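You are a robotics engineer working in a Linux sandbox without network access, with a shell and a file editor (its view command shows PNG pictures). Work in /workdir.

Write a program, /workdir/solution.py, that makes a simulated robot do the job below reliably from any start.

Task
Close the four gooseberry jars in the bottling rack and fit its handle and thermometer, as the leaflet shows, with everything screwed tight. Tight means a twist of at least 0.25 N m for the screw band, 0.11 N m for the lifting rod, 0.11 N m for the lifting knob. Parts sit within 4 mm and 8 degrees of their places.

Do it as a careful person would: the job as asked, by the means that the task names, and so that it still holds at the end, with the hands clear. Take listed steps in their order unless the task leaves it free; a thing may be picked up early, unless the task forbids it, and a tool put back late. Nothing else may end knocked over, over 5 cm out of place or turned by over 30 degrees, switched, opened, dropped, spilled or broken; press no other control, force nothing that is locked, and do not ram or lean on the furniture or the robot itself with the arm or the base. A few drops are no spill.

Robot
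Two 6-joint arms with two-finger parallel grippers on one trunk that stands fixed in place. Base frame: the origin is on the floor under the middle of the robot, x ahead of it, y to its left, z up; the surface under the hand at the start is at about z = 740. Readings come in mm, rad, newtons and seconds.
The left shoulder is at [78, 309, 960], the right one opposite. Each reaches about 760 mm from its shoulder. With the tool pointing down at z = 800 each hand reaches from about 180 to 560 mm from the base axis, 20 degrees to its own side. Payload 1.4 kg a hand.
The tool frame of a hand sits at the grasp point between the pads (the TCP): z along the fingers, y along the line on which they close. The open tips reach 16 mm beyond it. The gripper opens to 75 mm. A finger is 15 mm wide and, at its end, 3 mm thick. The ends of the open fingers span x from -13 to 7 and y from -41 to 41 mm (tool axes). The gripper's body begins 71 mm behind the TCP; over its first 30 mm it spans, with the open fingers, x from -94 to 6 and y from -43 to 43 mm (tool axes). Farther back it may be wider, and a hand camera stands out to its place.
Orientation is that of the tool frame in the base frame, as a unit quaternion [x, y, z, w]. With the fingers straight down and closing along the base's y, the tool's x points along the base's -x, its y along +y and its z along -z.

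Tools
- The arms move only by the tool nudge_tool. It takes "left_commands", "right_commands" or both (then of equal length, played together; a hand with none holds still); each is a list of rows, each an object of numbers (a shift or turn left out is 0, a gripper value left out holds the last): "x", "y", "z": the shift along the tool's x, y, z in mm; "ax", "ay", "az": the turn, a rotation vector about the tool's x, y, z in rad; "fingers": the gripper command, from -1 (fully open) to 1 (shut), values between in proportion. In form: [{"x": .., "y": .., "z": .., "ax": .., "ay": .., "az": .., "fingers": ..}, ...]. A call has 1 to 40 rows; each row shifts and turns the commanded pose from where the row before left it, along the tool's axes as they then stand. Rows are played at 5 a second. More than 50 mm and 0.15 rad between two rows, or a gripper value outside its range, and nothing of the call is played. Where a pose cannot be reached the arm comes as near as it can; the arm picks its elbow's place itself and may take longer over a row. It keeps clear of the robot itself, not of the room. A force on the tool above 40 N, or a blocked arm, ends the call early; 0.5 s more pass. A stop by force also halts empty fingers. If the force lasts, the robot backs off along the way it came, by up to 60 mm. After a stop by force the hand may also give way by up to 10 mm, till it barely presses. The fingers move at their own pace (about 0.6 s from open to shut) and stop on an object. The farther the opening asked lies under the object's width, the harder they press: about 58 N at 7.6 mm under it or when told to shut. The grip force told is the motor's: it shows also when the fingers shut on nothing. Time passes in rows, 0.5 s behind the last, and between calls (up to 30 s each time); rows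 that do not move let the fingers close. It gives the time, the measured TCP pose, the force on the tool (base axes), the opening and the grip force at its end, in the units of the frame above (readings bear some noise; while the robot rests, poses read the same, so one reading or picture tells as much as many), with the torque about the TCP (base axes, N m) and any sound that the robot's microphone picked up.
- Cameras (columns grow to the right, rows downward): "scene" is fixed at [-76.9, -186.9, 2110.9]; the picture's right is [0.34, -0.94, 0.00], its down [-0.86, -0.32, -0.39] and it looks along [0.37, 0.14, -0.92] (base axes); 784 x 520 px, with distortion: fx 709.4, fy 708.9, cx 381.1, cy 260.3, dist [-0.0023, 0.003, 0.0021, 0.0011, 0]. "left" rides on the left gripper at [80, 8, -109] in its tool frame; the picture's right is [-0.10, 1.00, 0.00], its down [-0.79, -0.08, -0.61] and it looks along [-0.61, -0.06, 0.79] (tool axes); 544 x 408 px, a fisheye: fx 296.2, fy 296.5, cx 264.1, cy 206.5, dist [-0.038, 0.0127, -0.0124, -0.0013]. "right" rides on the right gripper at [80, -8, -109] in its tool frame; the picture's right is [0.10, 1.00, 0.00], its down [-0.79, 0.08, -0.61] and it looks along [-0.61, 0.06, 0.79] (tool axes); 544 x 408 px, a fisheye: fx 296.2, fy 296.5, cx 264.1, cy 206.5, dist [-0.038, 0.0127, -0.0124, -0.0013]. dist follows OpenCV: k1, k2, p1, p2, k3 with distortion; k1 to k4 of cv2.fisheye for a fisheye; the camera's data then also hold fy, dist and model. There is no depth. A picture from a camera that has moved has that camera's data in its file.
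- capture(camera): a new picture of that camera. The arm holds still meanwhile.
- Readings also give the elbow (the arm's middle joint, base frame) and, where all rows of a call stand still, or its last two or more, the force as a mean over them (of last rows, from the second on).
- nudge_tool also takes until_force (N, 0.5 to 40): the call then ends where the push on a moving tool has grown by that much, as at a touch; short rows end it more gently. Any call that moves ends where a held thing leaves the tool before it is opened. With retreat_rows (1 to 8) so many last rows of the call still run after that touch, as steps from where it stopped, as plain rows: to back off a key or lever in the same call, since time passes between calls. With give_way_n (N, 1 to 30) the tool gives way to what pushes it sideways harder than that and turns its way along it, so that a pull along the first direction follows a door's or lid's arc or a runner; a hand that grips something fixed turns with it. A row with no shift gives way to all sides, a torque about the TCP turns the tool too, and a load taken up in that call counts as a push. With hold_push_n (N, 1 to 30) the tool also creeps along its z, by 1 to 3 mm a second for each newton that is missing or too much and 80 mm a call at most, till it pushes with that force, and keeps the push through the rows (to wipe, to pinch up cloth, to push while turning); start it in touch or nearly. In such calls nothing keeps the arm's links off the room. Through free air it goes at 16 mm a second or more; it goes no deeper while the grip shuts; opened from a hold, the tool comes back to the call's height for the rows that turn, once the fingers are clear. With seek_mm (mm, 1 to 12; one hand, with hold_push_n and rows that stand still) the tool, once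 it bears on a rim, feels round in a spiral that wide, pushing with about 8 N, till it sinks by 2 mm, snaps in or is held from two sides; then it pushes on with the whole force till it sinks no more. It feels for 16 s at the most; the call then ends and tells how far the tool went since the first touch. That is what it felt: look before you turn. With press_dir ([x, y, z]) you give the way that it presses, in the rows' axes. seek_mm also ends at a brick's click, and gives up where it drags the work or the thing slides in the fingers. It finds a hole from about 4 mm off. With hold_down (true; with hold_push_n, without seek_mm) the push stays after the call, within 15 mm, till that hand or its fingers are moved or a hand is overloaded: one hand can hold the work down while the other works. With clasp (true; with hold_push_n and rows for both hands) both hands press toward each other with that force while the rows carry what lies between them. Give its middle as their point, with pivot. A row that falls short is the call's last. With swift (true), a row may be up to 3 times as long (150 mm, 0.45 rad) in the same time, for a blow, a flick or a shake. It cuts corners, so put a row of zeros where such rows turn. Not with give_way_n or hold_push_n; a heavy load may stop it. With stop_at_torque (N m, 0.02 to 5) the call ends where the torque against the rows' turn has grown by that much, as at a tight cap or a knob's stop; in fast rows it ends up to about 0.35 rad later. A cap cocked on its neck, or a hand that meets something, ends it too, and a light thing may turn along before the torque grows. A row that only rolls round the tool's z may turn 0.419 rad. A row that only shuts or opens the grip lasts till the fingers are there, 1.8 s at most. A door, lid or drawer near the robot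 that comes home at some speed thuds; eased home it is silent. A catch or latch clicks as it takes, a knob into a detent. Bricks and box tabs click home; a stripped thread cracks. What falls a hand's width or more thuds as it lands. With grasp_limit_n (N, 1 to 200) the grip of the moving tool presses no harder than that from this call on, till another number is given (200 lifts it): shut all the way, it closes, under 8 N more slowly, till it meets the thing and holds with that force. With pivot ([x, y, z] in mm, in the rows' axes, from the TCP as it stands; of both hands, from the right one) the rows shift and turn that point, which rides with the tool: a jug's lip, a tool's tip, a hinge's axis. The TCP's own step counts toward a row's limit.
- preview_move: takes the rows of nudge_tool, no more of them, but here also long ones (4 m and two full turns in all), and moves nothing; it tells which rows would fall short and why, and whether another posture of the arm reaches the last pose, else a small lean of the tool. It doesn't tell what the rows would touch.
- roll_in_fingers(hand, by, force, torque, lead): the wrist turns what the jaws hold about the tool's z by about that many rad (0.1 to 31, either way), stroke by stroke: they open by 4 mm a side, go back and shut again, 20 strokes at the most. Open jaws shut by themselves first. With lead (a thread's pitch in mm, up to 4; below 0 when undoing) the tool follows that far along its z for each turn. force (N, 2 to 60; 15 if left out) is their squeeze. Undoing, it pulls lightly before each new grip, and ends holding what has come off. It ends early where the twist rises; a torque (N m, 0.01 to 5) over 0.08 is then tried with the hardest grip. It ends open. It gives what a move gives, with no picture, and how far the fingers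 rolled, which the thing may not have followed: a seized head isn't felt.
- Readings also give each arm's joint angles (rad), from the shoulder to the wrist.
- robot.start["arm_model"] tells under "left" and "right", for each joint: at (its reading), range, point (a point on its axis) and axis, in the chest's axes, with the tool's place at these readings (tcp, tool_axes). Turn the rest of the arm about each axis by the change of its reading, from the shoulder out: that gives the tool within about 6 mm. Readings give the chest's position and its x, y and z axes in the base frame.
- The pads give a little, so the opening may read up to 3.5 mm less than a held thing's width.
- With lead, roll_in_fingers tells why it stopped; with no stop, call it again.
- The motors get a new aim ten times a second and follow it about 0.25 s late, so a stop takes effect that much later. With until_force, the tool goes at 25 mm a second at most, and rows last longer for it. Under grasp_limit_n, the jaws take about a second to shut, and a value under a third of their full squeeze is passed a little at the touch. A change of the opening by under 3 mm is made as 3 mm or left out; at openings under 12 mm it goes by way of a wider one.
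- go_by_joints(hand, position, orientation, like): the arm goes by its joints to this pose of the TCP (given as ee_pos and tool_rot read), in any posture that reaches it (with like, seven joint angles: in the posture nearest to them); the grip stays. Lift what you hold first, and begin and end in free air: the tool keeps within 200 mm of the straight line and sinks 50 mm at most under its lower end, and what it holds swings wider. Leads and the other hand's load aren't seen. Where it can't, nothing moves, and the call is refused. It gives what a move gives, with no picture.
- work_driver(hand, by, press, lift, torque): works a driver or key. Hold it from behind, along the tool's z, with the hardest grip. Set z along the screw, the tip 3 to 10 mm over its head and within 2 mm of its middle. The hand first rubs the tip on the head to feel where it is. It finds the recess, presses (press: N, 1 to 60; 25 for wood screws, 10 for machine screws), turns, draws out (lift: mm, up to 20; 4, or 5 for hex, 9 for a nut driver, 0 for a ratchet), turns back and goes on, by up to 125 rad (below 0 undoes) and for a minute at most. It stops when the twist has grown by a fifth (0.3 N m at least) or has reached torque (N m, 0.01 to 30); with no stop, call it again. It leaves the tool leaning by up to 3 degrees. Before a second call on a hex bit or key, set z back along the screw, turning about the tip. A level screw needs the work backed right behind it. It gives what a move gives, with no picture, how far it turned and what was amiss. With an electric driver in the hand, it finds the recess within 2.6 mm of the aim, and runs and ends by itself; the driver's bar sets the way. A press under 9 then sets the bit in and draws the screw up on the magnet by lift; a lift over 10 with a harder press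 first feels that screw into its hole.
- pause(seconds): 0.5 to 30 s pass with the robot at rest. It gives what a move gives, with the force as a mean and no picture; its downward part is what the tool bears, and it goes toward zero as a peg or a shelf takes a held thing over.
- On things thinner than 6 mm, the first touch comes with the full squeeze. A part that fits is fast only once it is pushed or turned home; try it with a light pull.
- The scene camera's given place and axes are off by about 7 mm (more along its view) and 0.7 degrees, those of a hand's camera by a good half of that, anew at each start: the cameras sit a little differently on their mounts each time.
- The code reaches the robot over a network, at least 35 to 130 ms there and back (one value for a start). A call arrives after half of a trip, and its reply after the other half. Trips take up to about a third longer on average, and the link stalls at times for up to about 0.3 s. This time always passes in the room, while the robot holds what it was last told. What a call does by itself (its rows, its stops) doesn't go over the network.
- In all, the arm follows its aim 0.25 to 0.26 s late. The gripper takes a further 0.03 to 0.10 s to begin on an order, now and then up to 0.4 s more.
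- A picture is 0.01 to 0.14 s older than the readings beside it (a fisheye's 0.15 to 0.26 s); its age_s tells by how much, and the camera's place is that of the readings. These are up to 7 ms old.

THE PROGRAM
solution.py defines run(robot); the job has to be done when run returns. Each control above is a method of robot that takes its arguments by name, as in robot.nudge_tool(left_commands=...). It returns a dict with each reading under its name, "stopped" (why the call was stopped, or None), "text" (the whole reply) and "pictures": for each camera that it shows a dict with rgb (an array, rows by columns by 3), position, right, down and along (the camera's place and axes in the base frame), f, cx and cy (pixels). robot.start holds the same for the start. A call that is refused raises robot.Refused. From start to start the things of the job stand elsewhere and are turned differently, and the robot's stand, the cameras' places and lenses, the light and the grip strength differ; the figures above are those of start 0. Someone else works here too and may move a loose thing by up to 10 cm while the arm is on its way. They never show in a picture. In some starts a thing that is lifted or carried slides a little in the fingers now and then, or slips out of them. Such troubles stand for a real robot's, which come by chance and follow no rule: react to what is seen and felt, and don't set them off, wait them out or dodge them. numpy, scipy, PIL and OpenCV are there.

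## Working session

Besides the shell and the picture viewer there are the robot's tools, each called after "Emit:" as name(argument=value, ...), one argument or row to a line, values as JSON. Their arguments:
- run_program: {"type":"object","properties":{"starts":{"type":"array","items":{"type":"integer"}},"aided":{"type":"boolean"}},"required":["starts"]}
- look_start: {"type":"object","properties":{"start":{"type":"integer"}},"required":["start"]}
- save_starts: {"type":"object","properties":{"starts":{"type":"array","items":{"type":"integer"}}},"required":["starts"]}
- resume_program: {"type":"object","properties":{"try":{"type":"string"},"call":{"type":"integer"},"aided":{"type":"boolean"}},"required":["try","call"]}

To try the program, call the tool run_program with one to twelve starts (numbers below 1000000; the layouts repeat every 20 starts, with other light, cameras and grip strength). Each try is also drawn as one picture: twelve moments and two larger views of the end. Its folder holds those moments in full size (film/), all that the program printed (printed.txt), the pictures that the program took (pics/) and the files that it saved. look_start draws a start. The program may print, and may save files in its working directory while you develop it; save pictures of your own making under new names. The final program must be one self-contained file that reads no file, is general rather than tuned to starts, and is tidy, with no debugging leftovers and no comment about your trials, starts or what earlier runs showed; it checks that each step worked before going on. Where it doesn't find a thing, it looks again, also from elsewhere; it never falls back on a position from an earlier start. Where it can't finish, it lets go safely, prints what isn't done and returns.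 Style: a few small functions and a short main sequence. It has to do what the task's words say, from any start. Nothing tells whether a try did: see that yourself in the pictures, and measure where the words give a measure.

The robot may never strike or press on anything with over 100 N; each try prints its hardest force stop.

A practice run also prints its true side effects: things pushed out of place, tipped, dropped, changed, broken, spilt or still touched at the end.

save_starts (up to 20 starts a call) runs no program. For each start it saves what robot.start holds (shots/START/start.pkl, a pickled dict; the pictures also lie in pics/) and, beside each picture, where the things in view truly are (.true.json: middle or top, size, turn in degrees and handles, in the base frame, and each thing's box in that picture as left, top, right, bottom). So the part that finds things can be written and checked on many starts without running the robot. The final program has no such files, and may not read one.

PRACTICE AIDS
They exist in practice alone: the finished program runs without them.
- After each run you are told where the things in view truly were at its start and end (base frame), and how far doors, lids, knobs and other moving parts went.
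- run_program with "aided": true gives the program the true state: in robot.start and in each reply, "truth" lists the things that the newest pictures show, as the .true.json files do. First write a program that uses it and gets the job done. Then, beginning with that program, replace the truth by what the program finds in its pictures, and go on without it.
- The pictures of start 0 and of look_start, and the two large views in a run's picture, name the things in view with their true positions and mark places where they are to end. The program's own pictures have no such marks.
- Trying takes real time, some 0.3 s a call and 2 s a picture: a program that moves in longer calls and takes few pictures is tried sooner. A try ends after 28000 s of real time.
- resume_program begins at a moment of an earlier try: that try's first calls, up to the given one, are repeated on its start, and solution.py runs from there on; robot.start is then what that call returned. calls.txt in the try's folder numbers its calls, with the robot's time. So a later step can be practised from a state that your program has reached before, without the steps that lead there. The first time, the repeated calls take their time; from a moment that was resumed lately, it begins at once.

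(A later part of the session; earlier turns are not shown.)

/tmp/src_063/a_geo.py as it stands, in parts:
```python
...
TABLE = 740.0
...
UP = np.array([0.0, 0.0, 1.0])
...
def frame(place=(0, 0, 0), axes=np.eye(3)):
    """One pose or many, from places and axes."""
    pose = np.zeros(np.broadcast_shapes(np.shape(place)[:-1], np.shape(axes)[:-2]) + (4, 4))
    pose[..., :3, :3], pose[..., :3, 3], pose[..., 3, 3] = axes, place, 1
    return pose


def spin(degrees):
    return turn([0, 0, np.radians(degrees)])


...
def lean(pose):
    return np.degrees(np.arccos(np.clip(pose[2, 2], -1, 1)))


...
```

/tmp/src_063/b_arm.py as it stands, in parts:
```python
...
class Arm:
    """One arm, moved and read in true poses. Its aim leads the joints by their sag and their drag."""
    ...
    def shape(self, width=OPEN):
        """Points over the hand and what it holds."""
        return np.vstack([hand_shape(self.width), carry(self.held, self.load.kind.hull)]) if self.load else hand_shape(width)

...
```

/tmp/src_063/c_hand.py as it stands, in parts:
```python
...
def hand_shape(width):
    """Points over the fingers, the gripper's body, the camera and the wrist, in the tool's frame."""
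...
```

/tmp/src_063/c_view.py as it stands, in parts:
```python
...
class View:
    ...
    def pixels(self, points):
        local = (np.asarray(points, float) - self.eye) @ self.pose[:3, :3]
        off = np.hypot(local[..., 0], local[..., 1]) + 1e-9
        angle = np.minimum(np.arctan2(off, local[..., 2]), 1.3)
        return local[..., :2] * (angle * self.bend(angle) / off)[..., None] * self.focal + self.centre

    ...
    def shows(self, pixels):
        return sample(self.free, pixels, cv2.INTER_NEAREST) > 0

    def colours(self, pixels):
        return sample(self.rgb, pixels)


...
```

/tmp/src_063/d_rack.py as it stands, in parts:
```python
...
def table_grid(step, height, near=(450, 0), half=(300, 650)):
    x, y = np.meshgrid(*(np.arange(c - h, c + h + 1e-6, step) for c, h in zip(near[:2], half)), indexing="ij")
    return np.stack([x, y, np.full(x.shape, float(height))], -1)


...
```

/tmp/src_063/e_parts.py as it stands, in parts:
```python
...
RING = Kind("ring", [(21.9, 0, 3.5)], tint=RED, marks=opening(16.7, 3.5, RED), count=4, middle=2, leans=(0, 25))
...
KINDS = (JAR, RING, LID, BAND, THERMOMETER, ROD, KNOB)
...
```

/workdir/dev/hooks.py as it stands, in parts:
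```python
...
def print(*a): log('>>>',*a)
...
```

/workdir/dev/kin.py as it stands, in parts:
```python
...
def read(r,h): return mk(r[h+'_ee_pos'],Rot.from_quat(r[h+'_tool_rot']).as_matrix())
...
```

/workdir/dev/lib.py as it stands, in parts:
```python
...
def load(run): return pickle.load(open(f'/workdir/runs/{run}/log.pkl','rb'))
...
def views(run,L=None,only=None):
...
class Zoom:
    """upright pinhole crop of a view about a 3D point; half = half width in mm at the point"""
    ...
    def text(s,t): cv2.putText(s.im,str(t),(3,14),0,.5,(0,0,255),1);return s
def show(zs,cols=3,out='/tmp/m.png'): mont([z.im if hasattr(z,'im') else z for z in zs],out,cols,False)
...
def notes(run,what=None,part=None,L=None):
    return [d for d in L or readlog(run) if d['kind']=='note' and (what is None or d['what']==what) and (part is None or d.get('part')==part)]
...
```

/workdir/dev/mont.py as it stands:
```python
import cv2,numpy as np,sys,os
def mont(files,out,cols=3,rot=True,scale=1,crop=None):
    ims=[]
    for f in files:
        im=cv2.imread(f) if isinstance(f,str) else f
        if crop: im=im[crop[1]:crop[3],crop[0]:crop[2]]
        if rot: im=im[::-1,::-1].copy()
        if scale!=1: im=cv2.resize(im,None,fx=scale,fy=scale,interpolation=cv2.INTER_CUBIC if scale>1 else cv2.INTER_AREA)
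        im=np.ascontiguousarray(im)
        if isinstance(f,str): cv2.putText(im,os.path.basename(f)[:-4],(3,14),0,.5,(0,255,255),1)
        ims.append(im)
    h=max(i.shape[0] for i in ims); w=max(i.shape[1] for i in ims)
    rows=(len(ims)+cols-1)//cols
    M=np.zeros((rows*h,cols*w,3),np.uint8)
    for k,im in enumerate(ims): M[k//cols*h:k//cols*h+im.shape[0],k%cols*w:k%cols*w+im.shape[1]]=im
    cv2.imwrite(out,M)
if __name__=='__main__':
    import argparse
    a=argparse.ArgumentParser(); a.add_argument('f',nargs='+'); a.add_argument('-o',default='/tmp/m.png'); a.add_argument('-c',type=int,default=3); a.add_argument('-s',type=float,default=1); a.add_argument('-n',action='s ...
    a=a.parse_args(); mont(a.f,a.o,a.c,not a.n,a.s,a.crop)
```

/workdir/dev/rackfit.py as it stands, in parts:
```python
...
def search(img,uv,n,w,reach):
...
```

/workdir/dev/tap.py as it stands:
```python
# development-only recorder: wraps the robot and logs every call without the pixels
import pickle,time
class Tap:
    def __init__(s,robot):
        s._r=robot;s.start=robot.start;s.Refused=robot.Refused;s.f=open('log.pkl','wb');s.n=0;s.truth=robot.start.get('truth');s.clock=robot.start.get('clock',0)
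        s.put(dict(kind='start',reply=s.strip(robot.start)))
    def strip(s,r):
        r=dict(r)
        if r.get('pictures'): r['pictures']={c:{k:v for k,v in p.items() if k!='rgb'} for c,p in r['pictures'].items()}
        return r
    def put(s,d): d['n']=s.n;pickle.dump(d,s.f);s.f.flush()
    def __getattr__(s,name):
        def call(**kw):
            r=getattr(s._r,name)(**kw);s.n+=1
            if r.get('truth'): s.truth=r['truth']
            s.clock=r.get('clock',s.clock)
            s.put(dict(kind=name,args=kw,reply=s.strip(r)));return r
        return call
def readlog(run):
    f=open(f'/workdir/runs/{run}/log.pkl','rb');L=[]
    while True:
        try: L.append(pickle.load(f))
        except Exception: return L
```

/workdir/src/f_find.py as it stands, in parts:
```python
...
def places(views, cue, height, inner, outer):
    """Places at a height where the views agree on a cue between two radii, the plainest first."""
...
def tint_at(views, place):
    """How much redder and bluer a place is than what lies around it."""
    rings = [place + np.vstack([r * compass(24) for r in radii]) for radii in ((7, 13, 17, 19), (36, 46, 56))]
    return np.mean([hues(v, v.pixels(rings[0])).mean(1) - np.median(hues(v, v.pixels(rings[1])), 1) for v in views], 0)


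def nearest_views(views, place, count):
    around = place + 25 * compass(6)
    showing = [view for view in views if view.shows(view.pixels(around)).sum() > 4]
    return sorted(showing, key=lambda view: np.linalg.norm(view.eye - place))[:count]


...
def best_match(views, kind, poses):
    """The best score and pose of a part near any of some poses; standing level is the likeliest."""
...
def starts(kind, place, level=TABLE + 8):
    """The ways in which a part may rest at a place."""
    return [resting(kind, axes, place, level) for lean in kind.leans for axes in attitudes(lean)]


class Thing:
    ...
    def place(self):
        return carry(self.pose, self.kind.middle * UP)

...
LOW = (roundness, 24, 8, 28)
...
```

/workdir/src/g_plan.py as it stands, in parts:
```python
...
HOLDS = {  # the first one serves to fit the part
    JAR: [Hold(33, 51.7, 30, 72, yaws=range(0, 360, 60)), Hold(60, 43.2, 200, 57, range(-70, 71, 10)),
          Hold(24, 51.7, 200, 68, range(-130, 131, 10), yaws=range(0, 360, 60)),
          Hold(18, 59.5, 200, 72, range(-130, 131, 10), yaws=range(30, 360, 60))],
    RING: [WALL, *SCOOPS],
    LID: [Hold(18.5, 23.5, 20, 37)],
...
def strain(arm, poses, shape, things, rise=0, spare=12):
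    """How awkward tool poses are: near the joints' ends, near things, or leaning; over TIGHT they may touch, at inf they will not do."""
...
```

```bash
cd /workdir && cat > /tmp/a.py <<'EOF'
from lib import *
run='064_start67';L=readlog(run)
print(np.array(L[0]['reply']['arm_model']['right']['range']))
v=[d for d in L if d['kind']=='view' and d['n']==182][0]
class R: start=L[0]['reply']
arm=Arm(R,'right');arm.chain.errors=v['errors'];S=arm.chain.points[0];print(arm.chain.points,arm.chain.tool[:3,3])
for kind in KINDS:
  for i,h in enumerate(HOLDS[kind][:2]):
    best=None
    for r in range(600,800,4):
        p=S*[1,1,0]+spin(12)@[r,0,0]+TABLE*UP
        c=strain(arm,frame(p,spin(12))@h.grasps,hand_shape(h.opening),[],15)
        if c.min()<np.inf: best=(r,round(c.min(),1),round(180-lean(h.grasps[np.unravel_index(c.argmin(),c.shape)])))
    print(kind.name,i,best)
print(np.hypot(776-78,-157+309))
import json
for s in range(20):
    t=json.load(open(glob.glob(f'/workdir/shots/{s}/pics/*scene*.true.json')[0]))
    t=t if isinstance(t,list) else t.get('things',t)
    d=sorted([(round(min(np.hypot(x['centre'][0]-78,x['centre'][1]-y) for y in(309,-309))),x['name'].split()[-1]) for x in t])[-2:]
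    print(s,d,end=' ')
EOF
dev/py /tmp/a.py
```

```text
[[-2.58  3.02]
 [-1.54  2.06]
 [ 0.    0.  ]
 [ 0.03  3.05]
 [-1.54  1.54]
 [ 0.03  3.11]
 [-2.06  2.06]]
[[  60.1 -300.1  919.2]
 [  78.1 -308.8  960.1]
 [ 101.8 -320.2 1222.8]
 [ 327.2 -429.  1254.4]
 [ 363.5 -446.6 1180.8]
 [ 328.  -430.1 1145.1]] [ 284.5 -432.4 1014. ]
jar 0 (704, np.float64(4.2), 55)
jar 1 (716, np.float64(3.9), 60)
ring 0 (672, np.float64(4.8), 45)
ring 1 (696, np.float64(60.5), 35)
lid 0 (688, np.float64(4.3), 50)
band 0 (688, np.float64(5.4), 50)
thermometer 0 (708, np.float64(3.8), 60)
thermometer 1 (744, np.float64(5.0), 70)
rod 0 (716, np.float64(4.2), 60)
rod 1 (716, np.float64(3.9), 60)
knob 0 (704, np.float64(72.7), 55)
knob 1 None
714.358453439168
```

```bash
cd /workdir && cat > /tmp/a.py <<'EOF'
import glob,re,numpy as np
rows=[]
def nums(s): return [float(x) for x in re.findall(r'-?\d+\.?\d*',s)]
for f in sorted(glob.glob('/workdir/runs/0[56]*/trace.txt')):
    run=f.split('/')[-2]
    if run[:3] not in('053','054','059','060','064'): continue
    L=open(f).read().split('\n');cur=None;ins=None
    for l in L:
        if 'inspect' in l or '==' in l:
            cur=None;ins=l if 'inspect ring' in l else None
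        if ins and ' leg ' in l:
            m=re.search(r'inspect ring \w \[(.*?)\] lean (\S+)',ins);t=re.search(r'truth\[.*?\](\S+) y\S+ t(\d+)',ins)
            cur=dict(run=run,n=l.split()[0],hold=int(re.search(r'hold (\d)',l).group(1)),z=nums(m.group(1))[2],lean=float(m.group(2)),tz=t and float(t.group(1)),out='ok',w=None,pad=None,pitch=None,pad2=None);rows.append(cur)
        if cur:
            if ' at ' in l and 'pitch' in l and cur['pitch'] is None:
                x=nums(l.split('pitch')[1]);cur['pitch']=x[0];cur['dz']=x[3];cur['fz']=x[9]
            if 'load w' in l:
                x=nums(l.split('load w')[1])
                if cur['w'] is None: cur['w']=x[0];cur['pad']=x[1:4]
                else: cur['pad2']=x[1:4]
            if cur['out']=='ok':
                if 'left the tool' in l: cur['out']='slip'+('1' if cur['w'] else '0')
                elif 'did not get' in l: cur['out']='miss'
                elif '>>>' in l: cur['out']=l.split('again: ')[-1][:25]
import collections,pickle
pickle.dump(rows,open('/tmp/rings.pkl','wb'))
for h in (0,1,2):
    R=[r for r in rows if r['hold']==h];print(h,len(R),collections.Counter(r['out'] for r in R).most_common())
R=[r for r in rows if r['hold']==0 and r['pitch'] is not None]
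for p in sorted({r['pitch'] for r in R}):
    Q=[r for r in R if r['pitch']==p];W=[r for r in Q if r['w']]
    print(p,len(Q),dict(collections.Counter(r['out'][:6] for r in Q)),'w',np.round(np.percentile([r['w'] for r in W],[10,50,90]),1) if W else '','pad',np.round(np.median([r['pad'] for r in W],0),1) if W else '','dz',np.round(np.median([r['dz'] for r in Q]),1))
for r in R:
    if r['out']!='ok' or r['w']<4.5: print(r['run'],r['n'],r['pitch'],'z',r['z'],r['tz'],'lean',r['lean'],'dz',r['dz'],r['fz'],'w',r['w'],r['pad'],r['pad2'],r['out'])
EOF
python /tmp/a.py
```

```text
0 172 [('ok', 150), ('miss', 7), ('slip1', 5), ('the ring does not seem to', 4), ('the ring does not go over', 3), ('the left hand was stopped', 1), ('the ring is no longer und', 1), ('the left hand has met som', 1)]
1 50 [('ok', 41), ('miss', 8), ('slip0', 1)]
2 131 [('ok', 104), ('miss', 15), ('slip1', 9), ('the left hand has met som', 2), ('slip0', 1)]
0.0 53 {'ok': 48, 'the ri': 3, 'miss': 1, 'slip1': 1} w [5.  5.4 5.6] pad [  0.2 -19.2  16. ] dz 0.7
5.0 37 {'ok': 36, 'the ri': 1} w [4.8 5.1 5.6] pad [  0.7 -19.2  15.9] dz 0.8
10.0 28 {'ok': 24, 'miss': 2, 'the ri': 1, 'slip1': 1} w [4.8 5.2 5.6] pad [  1.2 -19.1  16.2] dz 1.3
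15.0 24 {'ok': 21, 'miss': 2, 'the ri': 1} w [3.3 4.3 5.3] pad [  2.8 -19.2  17.2] dz 2.1
20.0 16 {'ok': 11, 'slip1': 3, 'miss': 2} w [3.4 4.  4.9] pad [  3.9 -19.1  16.8] dz 2.0
25.0 6 {'ok': 6} w [3.4 4.  4.8] pad [  3.8 -19.2  16.6] dz 2.2
30.0 3 {'ok': 3} w [3.7 5.  6.2] pad [  3.9 -18.9  15. ] dz -1.5
35.0 1 {'the le': 1} w [5.1 5.1 5.1] pad [  4.6 -19.2  16.3] dz 3.1
40.0 1 {'the ri': 1} w [3.8 3.8 3.8] pad [  4.  -19.3  15.6] dz 2.9
45.0 1 {'ok': 1} w [3.9 3.9 3.9] pad [  7.1 -19.2  15.1] dz 3.8
054_start40 245 15.0 z 741.8 740.0 lean 0.0 dz 2.1 4.3 w 3.4 [6.3, -19.3, 16.2] [6.1, -19.3, 16.2] ok
054_start40 349 35.0 z 745.2 737.0 lean 20.4 dz 3.1 0.4 w 5.1 [4.6, -19.2, 16.3] [4.9, -19.2, 16.5] the left hand was stopped
054_start41 267 15.0 z 740.7 740.0 lean 0.0 dz 1.5 3.1 w 3.4 [7.3, -19.3, 16.9] [7.2, -19.3, 17.0] ok
054_start43 245 15.0 z 740.7 740.0 lean 0.0 dz 2.0 5.3 w 3.5 [6.2, -19.4, 17.3] [6.1, -19.4, 17.4] ok
054_start43 295 0.0 z 740.5 740.0 lean 0.0 dz 2.0 3.8 w 5.1 [2.6, -19.4, 16.1] [2.1, -19.4, 15.9] the ring does not seem to
054_start45 204 5.0 z 744.0 740.0 lean 0.7 dz -0.3 2.5 w 5.1 [2.4, -19.1, 14.0] [1.6, -18.5, 14.2] the ring does not seem to
054_start45 252 10.0 z 817.6 817.0 lean 7.2 dz 2.9 1.3 w None None None miss
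054_start54 201 10.0 z 740.7 740.0 lean 0.0 dz 2.1 4.6 w 4.8 [3.1, -19.1, 16.3] [3.0, -19.0, 16.8] the ring does not seem to
054_start54 276 15.0 z 743.7 740.0 lean 0.6 dz 0.4 3.8 w 3.3 [8.4, -19.4, 16.0] [8.2, -19.4, 16.1] ok
054_start55 279 25.0 z 741.4 740.0 lean 0.0 dz 1.7 1.5 w 3.4 [8.6, -19.2, 16.6] [8.5, -19.2, 16.6] ok
054_start57 201 10.0 z 738.8 740.0 lean 0.0 dz 0.5 3.0 w 3.7 [4.0, -19.3, 16.3] [3.8, -19.1, 16.5] ok
059_start20 534 15.0 z 743.1 740.0 lean 1.6 dz 3.2 4.4 w 4.3 [1.5, -19.4, 17.6] [1.6, -19.5, 17.6] ok
059_start22 401 0.0 z 742.6 740.0 lean 1.2 dz 0.5 3.8 w 5.0 [-0.4, -19.3, 15.9] [0.4, -19.5, 15.0] the ring does not go over
059_start26 205 15.0 z 741.4 740.0 lean 0.0 dz 2.1 5.2 w 3.3 [5.5, -18.8, 17.8] [5.3, -18.8, 18.1] ok
059_start27 236 25.0 z 740.5 740.0 lean 0.0 dz 2.8 6.1 w 3.5 [3.4, -19.4, 17.5] [3.5, -19.5, 17.4] ok
059_start27 451 0.0 z 740.5 740.0 lean 0.0 dz 8.7 15.4 w None None None miss
059_start30 286 15.0 z 744.6 740.0 lean 1.1 dz 0.8 4.2 w 3.4 [6.6, -19.4, 16.5] [6.4, -19.6, 16.8] ok
059_start30 364 10.0 z 759.8 750.0 lean 27.7 dz 2.4 2.3 w None None None miss
059_start31 422 0.0 z 741.2 740.0 lean 0.0 dz -0.0 1.8 w 5.1 [0.3, -19.3, 15.6] [1.5, -19.3, 16.3] the ring does not go over
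059_start36 282 15.0 z 740.6 740.0 lean 0.0 dz 2.9 11.0 w 3.6 [2.5, -19.3, 17.8] [2.4, -19.4, 17.9] ok
059_start53 337 15.0 z 740.0 740.0 lean 2.0 dz 9.4 8.5 w None None None miss
059_start53 355 15.0 z 741.5 740.0 lean 1.0 dz 8.2 8.3 w None None None miss
059_start53 374 15.0 z 740.7 740.0 lean 0.0 dz 1.4 2.5 w 3.1 [3.9, -20.0, 20.7] [4.6, -19.9, 19.9] the ring does not seem to
059_start53 652 20.0 z 738.6 740.0 lean 0.0 dz 1.6 4.1 w 3.4 [5.4, -19.1, 16.9] [5.2, -19.2, 17.2] ok
060_start20 352 15.0 z 740.5 740.0 lean 0.0 dz 3.9 9.5 w 4.3 [1.1, -19.3, 17.8] [1.4, -19.4, 17.7] ok
060_start21 269 20.0 z 740.4 740.0 lean 0.0 dz 3.3 8.7 w 3.5 [3.7, -19.2, 17.2] [3.5, -19.3, 17.5] ok
060_start21 419 40.0 z 747.2 740.0 lean 22.5 dz 2.9 0.8 w 3.8 [4.0, -19.3, 15.6] [4.4, -19.2, 15.7] the ring does not go over
060_start32 326 25.0 z 739.5 740.0 lean 0.0 dz 2.0 3.9 w 4.1 [3.7, -19.1, 16.5] [3.0, -19.0, 16.6] ok
060_start32 408 20.0 z 739.1 740.0 lean 0.0 dz 1.6 3.5 w 4.9 [3.4, -18.9, 16.3] [3.2, -19.0, 16.6] slip1
060_start34 198 15.0 z 740.9 740.0 lean 0.0 dz 2.8 7.7 w 3.2 [5.4, -19.2, 18.1] [5.4, -19.2, 17.8] ok
060_start39 272 20.0 z 740.7 740.0 lean 0.0 dz 11.2 2.7 w None None None miss
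060_start39 290 20.0 z 741.0 740.0 lean 0.0 dz 1.5 11.8 w 3.3 [4.1, -18.8, 16.8] [3.9, -18.9, 17.2] ok
064_start66 470 0.0 z 743.0 740.0 lean 0.8 dz 0.7 3.7 w 5.8 [0.2, -19.0, 15.5] [-0.2, -19.3, 15.6] slip1
064_start67 500 25.0 z 741.4 740.0 lean 0.0 dz 2.7 7.3 w 3.8 [3.7, -19.0, 16.1] [3.2, -19.2, 16.7] ok
064_start67 567 15.0 z 741.5 740.0 lean 0.0 dz 2.1 5.3 w 3.5 [6.2, -19.0, 17.4] [5.7, -19.2, 18.1] ok
064_start67 632 10.0 z 741.1 740.0 lean 0.0 dz 1.6 2.7 w 5.2 [0.4, -18.8, 17.2] [0.0, -18.9, 17.9] slip1
064_start71 196 20.0 z 740.7 740.0 lean 0.0 dz 2.0 4.1 w 3.5 [6.4, -19.3, 17.2] None slip1
064_start71 282 20.0 z 744.2 740.0 lean 3.4 dz 5.8 8.7 w None None None miss
064_start71 300 20.0 z 741.1 740.0 lean 0.0 dz 0.8 2.0 w 3.5 [7.2, -19.2, 16.7] None slip1
064_start71 361 20.0 z 740.7 None lean 0.0 dz 1.7 1.5 w 3.5 [4.2, -19.1, 16.3] [4.0, -19.3, 17.1] ok
064_start71 434 45.0 z 748.9 750.0 lean 0.0 dz 3.8 3.6 w 3.9 [7.1, -19.2, 15.1] [6.9, -19.4, 15.4] ok
064_start75 427 30.0 z 742.8 740.0 lean 0.6 dz 1.2 2.5 w 3.4 [5.6, -18.9, 16.0] [5.4, -19.0, 16.6] ok
064_start75 520 20.0 z 740.7 740.0 lean 0.0 dz 2.3 5.1 w 3.7 [2.6, -18.8, 17.1] [2.4, -18.9, 17.4] ok
064_start78 348 20.0 z 741.1 740.0 lean 0.0 dz 1.3 4.7 w 4.3 [3.2, -18.9, 16.5] [2.7, -19.0, 16.8] ok
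```

```bash
cd /workdir && cat > /tmp/a.py <<'EOF'
import glob,re,numpy as np
def nums(s): return [float(x) for x in re.findall(r'-?\d+\.?\d*',s)]
for f in sorted(glob.glob('/workdir/runs/0[456]*/trace.txt')):
    run=f.split('/')[-2]
    if run[:3] not in('049','050','051','052','053','054','059','060','064'): continue
    L=open(f).read().split('\n');k='';hold=''
    for i,l in enumerate(L):
        m=re.search(r'== (\w+)',l)
        if m: k=m.group(1)
        if re.match(r'\s*\d+\s+\d+ rack \[',l): rack=nums(l.split('rack')[1])[:2]
        m=re.search(r'leg \w hold (\d)',l)
        if m: hold=m.group(1);n0=int(l.split()[0])
        if 'left the tool' in l:
            p=nums(l.split('[')[-1]);nxt=[x for x in L[i:i+40] if 'inspect' in x or 'STOCK' in x][:2]
            s=' | '.join(re.sub(r'\s+',' ',re.sub(r'moved.*?\]|elbow \S+ \S+|yaw \S+|array','',x[11:]))[:(105 if j==0 else 40)] for j,x in enumerate(nxt) if j==0 or 'FAIL' in nxt[0])
            print(run.replace('_start',':'),l.split()[0],k[:4],hold,np.round(np.array(p)-[*rack,740]).astype(int),s.replace('inspect ',''))
EOF
python /tmp/a.py
```

```text
049:0 180 ring  [-143  202   47] ring r [298.4 125.5 752.4] lean 2.2 score 0.42 truth[299.0, 130.0, 752.0]750.0 y-91.0 t0
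049:0 227 ring  [-46 196  39] ring r [392. 113.6 751.1] lean 0.0 score 0.38 truth[392.0, 118.0, 752.0]750.0 y-91.0 t0
049:0 275 ring  [ -3 168  46] ring r [404.6 114.5 751.2] lean 0.0 score 0.42 truth[404.0, 120.0, 752.0]750.0 y-91.0 t0
049:0 322 ring  [ 47 191  45] FAIL ring [474.4 117.9 752. ] [0.01, ([487. , 107.5, 771. ]), 26]  | STOCK rin(509,82,0)
049:0 378 ring  [ 35 198  31] FAIL ring [476. 116.2 752. ] [-0.0, ([488.3, 103. , 774.1]), 28]  | STOCK rin(503,76,30)
049:0 523 ring  [ 61 181  40] FAIL ring [499.3 108.7 752. ] [0.39, ([485.9, 58.4, 761. ]), 0] truth[500.0, 106.0, 752.0]750.0 y | FAIL lid [255.3 21.9 752.1] [0.3
049:12 217 ring  [-110  262   42] ring r [312.7 165.4 750.3] lean 0.0 score 0.39 truth[314.0, 168.0, 752.0]750.0 y-92.0 t0
049:12 261 ring  [-55 183  43] ring r [368.3 76.4 751.6] lean 19.3 score 0.40 truth[370.0, 79.0, 750.0]739.0 y-89.0 t23
049:12 308 ring  [-30 181  37] ring r [398.6 87.6 750. ] lean 0.0 score 0.41 truth[400.0, 90.0, 752.0]750.0 y-92.0 t0
049:12 353 ring  [ 48 248  37] ring l [475.6 149.9 749.9] lean 0.0 score 0.38 truth[475.0, 152.0, 752.0]750.0 y-88.0 t0
049:15 236 ring  [-120  237   44] FAIL ring [399.2 304.4 752. ] [-0.02, ([413.1, 289.6, 762. ]), 0]  | STOCK rin(383,262,30)
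049:15 289 ring  [-46 154  44] FAIL ring [473.4 208.4 752. ] [-0.01, ([465.6, 193.2, 749.9]), 0]  | STOCK rin(458,257,0)
049:15 342 ring  [-28 165  43] ring l [496.1 222.2 750.7] lean 0.0 score 0.46 truth[495.0, 222.0, 752.0]750.0 y-87.0 t0
049:15 384 ring  [-21 236  37] FAIL ring [496.3 298.2 752. ] [0.02, ([510.8, 284.4, 774.2]), 27]  | STOCK rin(529,274,31)
049:15 439 ring  [ 56 238  41] FAIL ring [571.3 303.3 752. ] [0.01, ([585.4, 289.8, 769.6]), 24]  | STOCK rin(605,272,31)
049:15 493 ring  [-126  243   43] ring l [387.9 292.4 757.3] lean 17.2 score 0.42 truth[386.0, 292.0, 758.0]748.0 y-84.0 t18
049:15 535 ring  [ 25 162  40] ring l [540.2 226.3 754.9] lean 24.7 score 0.37 truth[539.0, 225.0, 756.0]741.0 y-124.0 t25
049:15 1736 knob  [-183   -5   65] knob l [354.1 54.8 780.2] lean 2.7 score 0.10 
049:15 1791 knob  [-190    2   81] FAIL knob [356.3 145.9 770.3] [-0.03, ([370.5, 139.6, 750. ]), 0]  | knob l [273.8 178.2 736.1] lean 
049:2 536 ring  [-96 212  32] ring r [394.7 35.1 754.3] lean 2.3 score 0.36 truth[398.0, 35.0, 752.0]750.0 y-90.0 t0
049:2 580 ring  [ -1 135  36] ring r [490.1 -48. 750.1] lean 0.0 score 0.32 truth[493.0, -49.0, 752.0]750.0 y-91.0 t0
049:2 624 ring  [ 11 130  37] ring r [499.9 -52.8 749.8] lean 0.0 score 0.35 truth[503.0, -55.0, 752.0]750.0 y-91.0 t0
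049:3 182 ring  [-53 168  40] FAIL ring [446.9 73.1 752. ] [-0.02, ([433.6, 77.5, 762.1]), 0]  | STOCK rin(417,46,0) lid(490,119,0) lid(4
049:3 317 ring  [-73 226  44] ring r [396.1 105.2 751.9] lean 0.0 score 0.38 truth[397.0, 103.0, 752.0]750.0 y-91.0 t0
049:3 359 ring  [ -2 207  37] ring r [459.7 82.9 762.6] lean 27.9 score 0.22 truth[463.0, 85.0, 762.0]746.0 y-86.0 t27
049:3 404 ring  [104 248  30] ring l [572.9 125.2 748.5] lean 0.0 score 0.42 truth[574.0, 124.0, 752.0]750.0 y-90.0 t0
049:6 189 ring  [ -4 150  39] ring l [470.2 290.7 750. ] lean 22.6 score 0.43 truth[473.0, 286.0, 750.0]740.0 y-90.0 t23
049:6 231 ring  [ 48 231  31] ring l [521.8 372.9 750.1] lean 0.0 score 0.42 truth[523.0, 369.0, 752.0]750.0 y-90.0 t0
049:6 273 ring  [-34 165  44] ring l [444. 302.2 750.1] lean 0.0 score 0.37 truth[446.0, 298.0, 752.0]750.0 y-90.0 t0
049:6 317 ring  [-111  227   42] ring l [369.4 376.4 751.1] lean 0.0 score 0.39 truth[371.0, 372.0, 752.0]750.0 y-91.0 t0
049:7 241 ring  [ 97 192  41] ring l [597.3 265.6 768.4] lean 26.7 score 0.09 truth[603.0, 256.0, 762.0]747.0 y-93.0 t29
049:7 291 ring  [ 11 125  32] ring l [518.2 183.5 745.2] lean 21.9 score 0.41 truth[517.0, 186.0, 750.0]740.0 y-89.0 t23
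049:7 334 ring  [-16 143  41] ring l [490.6 197.8 748.8] lean 0.0 score 0.35 truth[490.0, 200.0, 752.0]750.0 y-90.0 t0
049:7 375 ring  [-90 208  41] ring l [419.9 267.4 749.3] lean 0.0 score 0.38 truth[418.0, 270.0, 752.0]750.0 y-89.0 t0
049:9 189 ring  [110 203  45] ring l [544.1 268.2 771.4] lean 23.2 score 0.15 truth[552.0, 259.0, 762.0]747.0 y-93.0 t28
049:9 236 ring  [ 71  22 147] FAIL ring [501.4 61.3 754.2] [-0.01, ([489.3, 75.4, 762. ]), 0]  | STOCK rin(227,-266,0) the(557,393,0)
049:9 292 ring  [ 12 210  36] ring l [456.9 267. 750. ] lean 0.0 score 0.38 truth[459.0, 269.0, 752.0]750.0 y-92.0 t0
049:9 333 ring  [  4 209  43] ring l [444.7 273.1 750.5] lean 0.0 score 0.42 truth[446.0, 275.0, 752.0]750.0 y-90.0 t0
049:9 374 ring  [-72 209  44] ring l [365.4 263.1 750.9] lean 0.0 score 0.38 truth[367.0, 264.0, 752.0]750.0 y-91.0 t0
050:24 109   [-50 186  48] ring l [510. 224. 757.] lean 2.7 score 0.38 truth[510.0, 235.0, 764.0]762.0 y-90.0 t0
050:24 135   [101 184  45] ring l [282.8 226.7 762.1] lean 0.0 score 0.33 truth[285.0, 235.0, 764.0]762.0 y-90.0 t0
050:24 158   [-128  189   48] 
050:29 83   [-31 176  45] ring l [482.1 238.9 762. ] lean 0.0 score 0.31 truth[485.0, 235.0, 764.0]762.0 y-90.0 t0
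050:29 109   [ 45 176  33] ring l [332.7 239.5 762.9] lean 0.0 score 0.34 truth[334.0, 235.0, 764.0]762.0 y-90.0 t0
050:38 83   [-60 167  47] ring l [484. 137.2 760.7] lean 0.0 score 0.31 truth[485.0, 135.0, 764.0]762.0 y-90.0 t0
050:38 130   [-134  160   29] ring l [553.4 135.9 760.5] lean 0.0 score 0.36 truth[555.0, 133.0, 764.0]762.0 y-91.0 t0
050:38 155   [ 84 167  37] 
051:0 80   [ -3 158  31] ring l [347.9 63.9 769.1] lean 24.4 score 0.25 truth[348.0, 63.0, 764.0]762.0 y-94.0 t0
051:0 108   [-87 158  56] ring l [493.7 63.2 762. ] lean 0.0 score 0.08 truth[498.0, 53.0, 764.0]762.0 y-94.0 t0
051:0 130   [ 49 172  46] ring l [498.1 47.4 760.1] lean 0.0 score 0.34 truth[497.0, 53.0, 764.0]762.0 y-96.0 t0
051:0 151   [ 45 182  29] ring r [272.7 62.7 762.7] lean 0.0 score 0.29 truth[273.0, 68.0, 764.0]762.0 y-94.0 t0
051:0 174   [-151  154   56] ring r [271.7 62.5 763.3] lean 0.0 score 0.31 truth[274.0, 67.0, 764.0]762.0 y-90.0 t0
051:0 196   [-152  158   56] 
051:14 81   [-77 155  30] ring r [402.3 -16.9 761.7] lean 0.0 score 0.16 truth[410.0, -9.0, 764.0]762.0 y-83.0 t0
051:14 105   [-126  154   31] FAIL ring [534.9 -17.6 763.6] [-0.02, ([527.2, -2.5, 740.1]), 0]  | FAIL ring [534.9 -17.6 763.6] [-
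051:15 81   [-51 188  50] ring l [460.5 257. 762.9] lean 0.0 score 0.36 truth[460.0, 257.0, 764.0]762.0 y-90.0 t0
051:15 120   [-133  190   29] ring l [384.1 249.5 763.2] lean 0.0 score 0.33 truth[382.0, 250.0, 764.0]762.0 y-91.0 t0
051:15 140   [-137  188   28] ring l [531.7 256.8 762.3] lean 0.0 score 0.36 truth[532.0, 256.0, 764.0]762.0 y-86.0 t0
051:15 160   [ -3 212  51] ring l [605.5 261.6 761.8] lean 0.0 score 0.40 truth[606.0, 261.0, 764.0]762.0 y-86.0 t0
051:15 180   [ 58 233  50] 
051:18 81   [-57 153  48] ring l [484.1 136.3 761. ] lean 0.0 score 0.34 truth[485.0, 134.0, 764.0]762.0 y-90.0 t0
051:18 103   [ 26 143  54] ring r [332.4 135. 764.1] lean 0.0 score 0.37 truth[334.0, 134.0, 764.0]762.0 y-90.0 t0
051:18 128   [-126  155   58] ring l [558.5 137. 761.3] lean 0.0 score 0.35 truth[560.0, 135.0, 764.0]762.0 y-89.0 t0
051:18 149   [ 76 180  49] 
051:2 82   [-20 181  57] ring r [382.3 -12.8 763. ] lean 0.0 score 0.28 truth[385.0, -15.0, 764.0]762.0 y-90.0 t0
051:2 106   [-95 179  55] ring l [534.8 -12.3 761.3] lean 0.0 score 0.29 truth[535.0, -15.0, 764.0]762.0 y-90.0 t0
051:2 147   [118 164  23] 
051:4 81   [ 22 185  29] ring l [346.6 246.5 751.6] lean 10.4 score 0.13 truth[341.0, 257.0, 764.0]762.0 y-93.0 t0
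051:4 126   [-66 198  54] ring l [494.2 244. 757.3] lean 1.7 score 0.32 truth[491.0, 249.0, 764.0]762.0 y-93.0 t0
051:4 147   [ 77 221  47] ring l [278.6 247.8 745.4] lean 27.8 score 0.13 truth[274.0, 261.0, 764.0]750.0 y-83.0 t33
051:6 84   [-69 196  34] ring l [483.3 338.1 761.8] lean 0.0 score 0.35 truth[486.0, 334.0, 764.0]762.0 y-89.0 t0
051:6 104   [ 15 176  51] ring l [334.1 339.9 762.7] lean 0.0 score 0.36 truth[335.0, 335.0, 764.0]762.0 y-90.0 t0
051:6 127   [-136  204   54] ring l [557.3 338.5 761.3] lean 0.0 score 0.35 truth[560.0, 335.0, 764.0]762.0 y-90.0 t0
051:6 148   [ 73 206  48] 
051:9 81   [-15 191  55] ring l [483.1 233.8 761.9] lean 0.0 score 0.38 truth[485.0, 235.0, 764.0]762.0 y-90.0 t0
051:9 103   [ 52 156  54] ring l [334.4 234.4 763.3] lean 0.0 score 0.34 truth[335.0, 235.0, 764.0]762.0 y-90.0 t0
051:9 145   [118 176  26] ring l [556.4 232. 761.1] lean 0.0 score 0.40 truth[558.0, 234.0, 764.0]762.0 y-89.0 t0
051:9 166   [118 177  26] 
053:0 113   [-122  176   55] ring l [513. 82.9 760.7] lean 0.0 score 0.38 truth[512.0, 88.0, 764.0]762.0 y-90.0 t0
053:15 88   [-112  216   27] ring l [385.5 253.8 763.3] lean 0.0 score 0.35 truth[384.0, 253.0, 764.0]762.0 y-86.0 t0
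053:15 163   [ 75 186  47] ring l [610.2 269.8 762.1] lean 0.0 score 0.08 
053:2 155   [ 23 157  55] ring l [543.3 -8.3 750. ] lean 0.0 score 0.09 truth[546.0, -11.0, 763.0]747.0 y-88.0 t33
054:41 196 ring 2 [-144  119   54] ring r [286. 55.4 743.2] lean 1.1 score 0.42 truth[288.0, 58.0, 742.0]740.0 y-177.0 t0
054:53 165 jar 0 [116 -66 157] FAIL jar [ 573.7 -119.5 781.2] [-0.01, ([ 550.4, -124.5, 787.1]), 83]  | STOCK jar(535,-161,82)
054:53 242 jar 0 [   9 -189  166] FAIL jar [ 540.5 -240. 780.2] [0.0, ([ 543.3, -254.5, 759.1]), 84]  | STOCK jar(481,-191,21)
059:27 420 ring 2 [ 93 197  47] ring l [597.9 236.3 759.1] lean 30.3 score 0.62 truth[602.0, 231.0, 763.0]746.0 y-131.0 t32
059:30 341 ring 2 [ 28 200  54] ring l [481. 138.8 760.4] lean 30.9 score 0.48 truth[485.0, 126.0, 763.0]750.0 y-85.0 t32
059:30 1175 knob 0 [-74 443 122] FAIL knob [301.9 459.7 768.5] [0.15, ([296.4, 491. , 747.3]), 69]  | knob l [337.9 392.4 748.8] lean 
059:31 133 jar 0 [-39 -51 138] FAIL jar [ 359.1 -299.5 780.2] [0.08, ([ 390.4, -285.8, 778.5]), 110]  | STOCK jar(402,-165,92)
059:53 622 ring 2 [ 95 226  54] ring l [557.3 139. 762.4] lean 13.1 score 0.61 truth[559.0, 132.0, 766.0]757.0 y-97.0 t14
060:20 106 jar 0 [  94 -323  144] FAIL jar [ 537. -395. 781.5] [0.22, ([ 534.7, -373.3, 733.2]), 21]  | STOCK jar(459,-467,94)
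060:20 409 ring 2 [ -5 194  58] ring r [432.7 79.9 763.7] lean 27.6 score 0.51 truth[433.0, 77.0, 764.0]751.0 y-100.0 t30
060:21 321 ring 2 [ -3 220  59] ring l [439.2 125.1 761.6] lean 32.7 score 0.6 truth[437.0, 126.0, 764.0]747.0 y-98.0 t33
060:32 441 ring 0 [25 84 81] ring l [357.6 131.5 762.6] lean 0.0 score 0.56 truth[358.0, 129.0, 764.0]762.0 y-94.0 t0
060:32 668 lid 0 [-43 198 115] FAIL lid [381.3 104.6 762.2] [0.0, ([393.7, 91.8, 774.6]), 28]  | STOCK lid(373,164,19)
060:39 82 jar 0 [-53 -54  99] FAIL jar [417.3 4.4 781.5] [0.12, ([442.3, 10.4, 763.4]), 3]  | STOCK jar(351,8,12)
060:53 81 jar 0 [  18 -102   97] FAIL jar [ 473.3 -157.6 780.4] [0.12, ([ 471.8, -143.5, 749.4]), 73]  | STOCK jar(447,-201,0)
060:53 557 lid 0 [-20 193 126] FAIL lid [435.8 138.4 762.2] [0.14, ([416.3, 148.2, 734. ]), 21]  | STOCK lid(407,197,0)
064:65 387 ring 2 [-71 150  73] FAIL ring [413.7 11.5 753. ] [0.11, ([411.5, 31.2, 757.9]), 28]  | STOCK rin(494,31,30)
064:65 1095 knob 0 [-43 440  54] knob l [418.7 327.9 749.5] lean 63.3 score 0.41 
064:66 497 ring 0 [-40  54  81] lid l [483.2 416.2 749.7] lean 0.0 score 0.36 truth[485.0, 411.0, 761.0]750.0 y-90.0 t0
064:66 1168 knob 0 [-185  -67   76] knob l [269.3 84.6 764.3] lean 5.7 score 0.28 
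064:66 1204 knob 0 [-192  -70  142] knob l [256.4 95.7 762.8] lean 11.7 score 0.29 
064:66 1222 knob 0 [-14  -1 197] 
064:67 469 ring 2 [-138  202   58] ring l [386.1 237.4 764.9] lean 12.9 score 0.64 truth[388.0, 231.0, 765.0]757.0 y-83.0 t13
064:67 623 ring 2 [-148  118   26] ring l [360.7 158.5 741.1] lean 0.0 score 0.63 truth[362.0, 153.0, 742.0]740.0 y-107.0 t0
064:67 659 ring 0 [-43 -51  82] lid l [534.2 315.8 749.5] lean 0.0 score 0.33 truth[535.0, 309.0, 761.0]750.0 y-90.0 t0
064:67 1039 ther 0 [ 98 323 186] thermometer l [608.4 389.4 747.1] lean 0.0 score 0.33 truth[610.0, 384.0, 821.0]750.0 y-99.0 t0
064:69 410 ring 1 [110 150  48] FAIL ring [558.8 230.8 764.1] [0.12, ([562.4, 237.4, 750. ]), 0]  | STOCK 
064:70 344 ring 2 [ 34 198  58] ring l [479.2 139.5 761.9] lean 34.6 score 0.41 truth[486.0, 127.0, 764.0]747.0 y-97.0 t35
064:71 208 ring 0 [ 44 -25 129] FAIL ring [ 567.1 -114.6 752. ] [0.08, ([ 569.9, -116.7, 762. ]), 0] truth[566.0, -118.0, 820.0]8 | STOCK rin(685,125,51)
064:71 315 ring 0 [-29  50 128] FAIL ring [499.9 -36.4 752.1] [0.07, ([480.9, -30. , 744. ]), 27]  | STOCK rin(429,29,0)
064:71 425 ring 2 [ -4 373  42] ring l [522.1 273.7 748.9] lean 0.0 score 0.48 truth[521.0, 270.0, 752.0]750.0 y-85.0 t0
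064:75 163 jar 0 [  72 -129  185] FAIL jar [591.9 -69.1 789.3] [0.2, ([595.8, -76.8, 798.6]), 116]  | STOCK jar(625,-28,88)
064:75 217 jar 2 [  48 -106  118] FAIL jar [571. -36.5 778.3] [0.2, ([578.6, -49.1, 771.4]), 23]  | STOCK 
064:75 361 jar 0 [-156  -56  118] jar l [359.6 5.7 740.4] lean 0.0 score 0.29 truth[359.0, 5.0, 776.0]740.0 y84.0 t0
```

```bash
cd /workdir && cat > /tmp/a.py <<'EOF'
from lib import *
run='064_start69';L=readlog(run)
V=views(run,L,lambda d:414<=d['n']<=449)
P=np.array([592,235,760.])
print([ (t['centre'],t['tilt']) for v in V[:2] for t in v.truth if 'ring' in t['name'] and t['centre'][2]<800])
near=V[:2]+nearest_views(V[2:],P,6)
show([Zoom(v,P,70,300).text(v.n) for v in near],4)
S=V[2:]
for cue in (LOW,(redness,15,12,24)):
    print([(round(float(s),2),p[:2].astype(int).tolist()) for s,p in places(S,*cue)[:14]])
n=nearest_views(S,P,8);print(tint_at(n,P),best_match(n[:5],RING,starts(RING,P)))
st=notes(run,'state',L=L);st=[d for d in st if d['n']<=414][-1];print([(k,p[:2,3].round()) for k,p in st['fixed']+st['loose'] if np.linalg.norm(p[:2,3]-P[:2])<90])
EOF
dev/py /tmp/a.py
```

```text
[([593.0, 238.0, 760.0], 29), ([593.0, 238.0, 760.0], 29)]
[(0.53, [410, -238]), (0.51, [490, -238]), (0.5, [314, -252]), (0.49, [572, -238]), (0.42, [410, 308]), (0.38, [482, 308]), (0.36, [534, 472]), (0.31, [484, 402]), (0.29, [408, 234]), (0.29, [556, 236]), (0.25, [334, 234]), (0.23, [482, 234]), (0.21, [310, 444]), (0.2, [542, 386])]
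[(0.05, [702, 486]), (0.05, [716, 390]), (0.02, [740, 328]), (0.01, [600, 236])]
[ 0.2  -0.06] (np.float64(0.3274310749915675), array([[  0.24,  -0.84,   0.48, 591.91],
       [  0.96,   0.28,   0.01, 234.38],
       [ -0.14,   0.46,   0.88, 755.53],
       [  0.  ,   0.  ,   0.  ,   1.  ]]))
[('puck', array([558., 232.])), ('ring', array([558., 232.]))]
```

View /tmp/m.png

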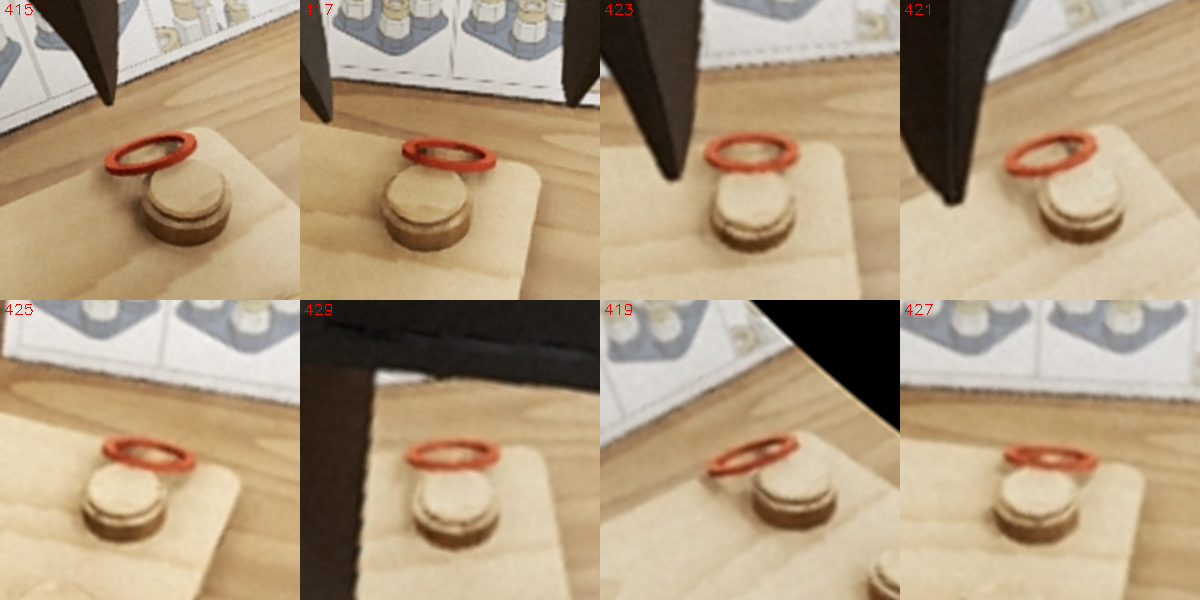

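```bash
cd /workdir && cat dev/bench.py | head -40; cat > /tmp/surv.py <<'EOF'
from lib import *
def surveyed(run):
    """first survey's views with the final calibration"""
    L=readlog(run);st=notes(run,'state',L=L)[0];V=views(run,L,lambda d:d['n']<=st['n'] and d['tag']=='survey')
    for v in V:
        v.chain.errors=st['arms'][v.side]['errors'];v.chain.seat=st['arms'][v.side]['seat'];v.place()
    return V,st,L
EOF
cp /tmp/surv.py dev/surv.py; cat > /tmp/a.py <<'EOF'
from surv import *
ims=[]
for run in ['064_start%d'%s for s in (64,65,66,67,69,70,71,75,76,78)]:
    V,st,L=surveyed(run)
    grid=table_grid(4,TABLE,(540,0),(340,760));tot=0;w=1e-3
    for v in V:
        px=v.pixels(grid);t=v.shows(px)*(300/np.linalg.norm(grid-v.eye,axis=2))**3;tot=tot+t[...,None]*v.colours(px);w=w+t
    im=np.uint8(tot/w[...,None])[...,::-1];
    if im.shape[0]>im.shape[1]: im=im.transpose(1,0,2)
    ims.append(np.ascontiguousarray(im[::-1,::-1]))
print(im.shape);show(ims,3)
EOF
dev/py /tmp/a.py
```

```text
"""bench.py make | bench.py kinds [odd] : close-view pose benchmark against truth"""
from lib import *
MID=dict(jar=36.5,ring=1.75,lid=11,band=10.5,thermometer=71)
def make(runs):
    for r in runs:
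        f=f'/workdir/dev/cache/b_{r}.pkl'
        if os.path.exists(f): continue
        L=readlog(r);N=notes(r,'inspect',L=L);C=[];st=notes(r,'state',L=L)
        ns=sorted({d['n'] for d in L if d['kind']=='view'});VM=viewmap(r,L,{n for d in N for n in d['views']})
        for d in N:
            if d['views'][-1]!=d['n']: continue
            kd=KD[d['part']];P=carry(d['pose'],kd.middle*UP);V=[VM[n] for n in d['views']];T=V[-1].truth or []
            t=[t for t in T if kd.name in t['name'] and np.hypot(*(np.array(t['centre'][:2])-P[:2]))<40]
            t=min(t,key=lambda t:np.hypot(*(np.array(t['centre'][:2])-P[:2]))) if t else None
            if sum(c['part']==kd.name and np.linalg.norm(c['place']-P)<25 for c in C)>=3: continue
            for v in V: v.chain=None;v.rgb=None;v.truth=None
            C.append(dict(run=r,n=d['n'],part=kd.name,place=P,pose=d['pose'],t=t,V=V,ok=d['ok'],rack=[s for s in st if s['n']<=d['n']][-1]['rack']))
        off=np.median([carry(c['pose'],MID[c['part']]*UP)-c['t']['centre'] for c in C if c['t'] and c['ok'] and lean(c['pose'])<1 and c['part'] in('ring','band','jar')],0)
        for c in C: c['off']=off;c['V']=[v.__dict__ for v in c['V']]
        pickle.dump(C,open(f,'wb'))
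def cases(kinds,odd=False,runs='*'):
    for f in sorted(glob.glob(f'/workdir/dev/cache/b_{runs}.pkl')):
        for c in pickle.load(open(f,'rb')):
            tilt=c['t']['tilt'] if c['t'] else lean(c['pose'])
            if c['part'] not in kinds or (odd is not None and (min(tilt,180-tilt if c['part']=='ring' else 999)>3)!=odd): continue
            V=[]
            for d in c['V']: v=View.__new__(View);v.__dict__.update(d);v.rgb=cv2.GaussianBlur(np.float32(v.raw),(0,0),.6);V.append(v)
            c['V']=V;yield c
def judge(c,s,p):
    t=c['t']
    if not t: return f"{100*s:.0f} l{lean(p):.0f} {carry(p,KD[c['part']].middle*UP).round(0)}",0
    q=carry(p,MID[c['part']]*UP)-t['centre']-c['off'];tl=min(t['tilt'],180-t['tilt']) if c['part']=='ring' else t['tilt']
    return f"{100*s:.0f} l{lean(p):.0f}/{tl} {np.round(q).astype(int)}",np.linalg.norm(q)/3.5+abs(lean(p)-tl)/8
if __name__=='__main__':
  if sys.argv[1]=='make': make([os.path.basename(d) for a in sys.argv[2:] for d in sorted(glob.glob(f'/workdir/runs/{a}_*'))]);sys.exit()
  odd={'odd':True,'even':False,'all':None}[sys.argv[2]];R=[];t0=time.time()
  for c in cases(sys.argv[1],odd):
    kd=KD[c['part']];P=c['place']+[4,-3,0];s,p=best_match(c['V'],kd,starts(kd,P,c['pose'][2,3] if in_rack(c['rack'],P) else TABLE+8));txt,e=judge(c,s,p);R.append((e,s))
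    if e>1.3 or (odd and not c["t"]): print(c['run'][:3]+c['run'][9:],c['n'],kd.name[:3],txt,'BAD' if e>1.6 else '',end=' | ',flush=True)
  R=np.array(R);print('\n',len(R),'err',np.percentile(R[:,0],[50,90]),'bad',(R[:,0]>1.6).sum(),'score',np.percentile(R[:,1],[0,10,50]),'s/case',round((time.time()-t0)/len(R),1))
(171, 381, 3)
```

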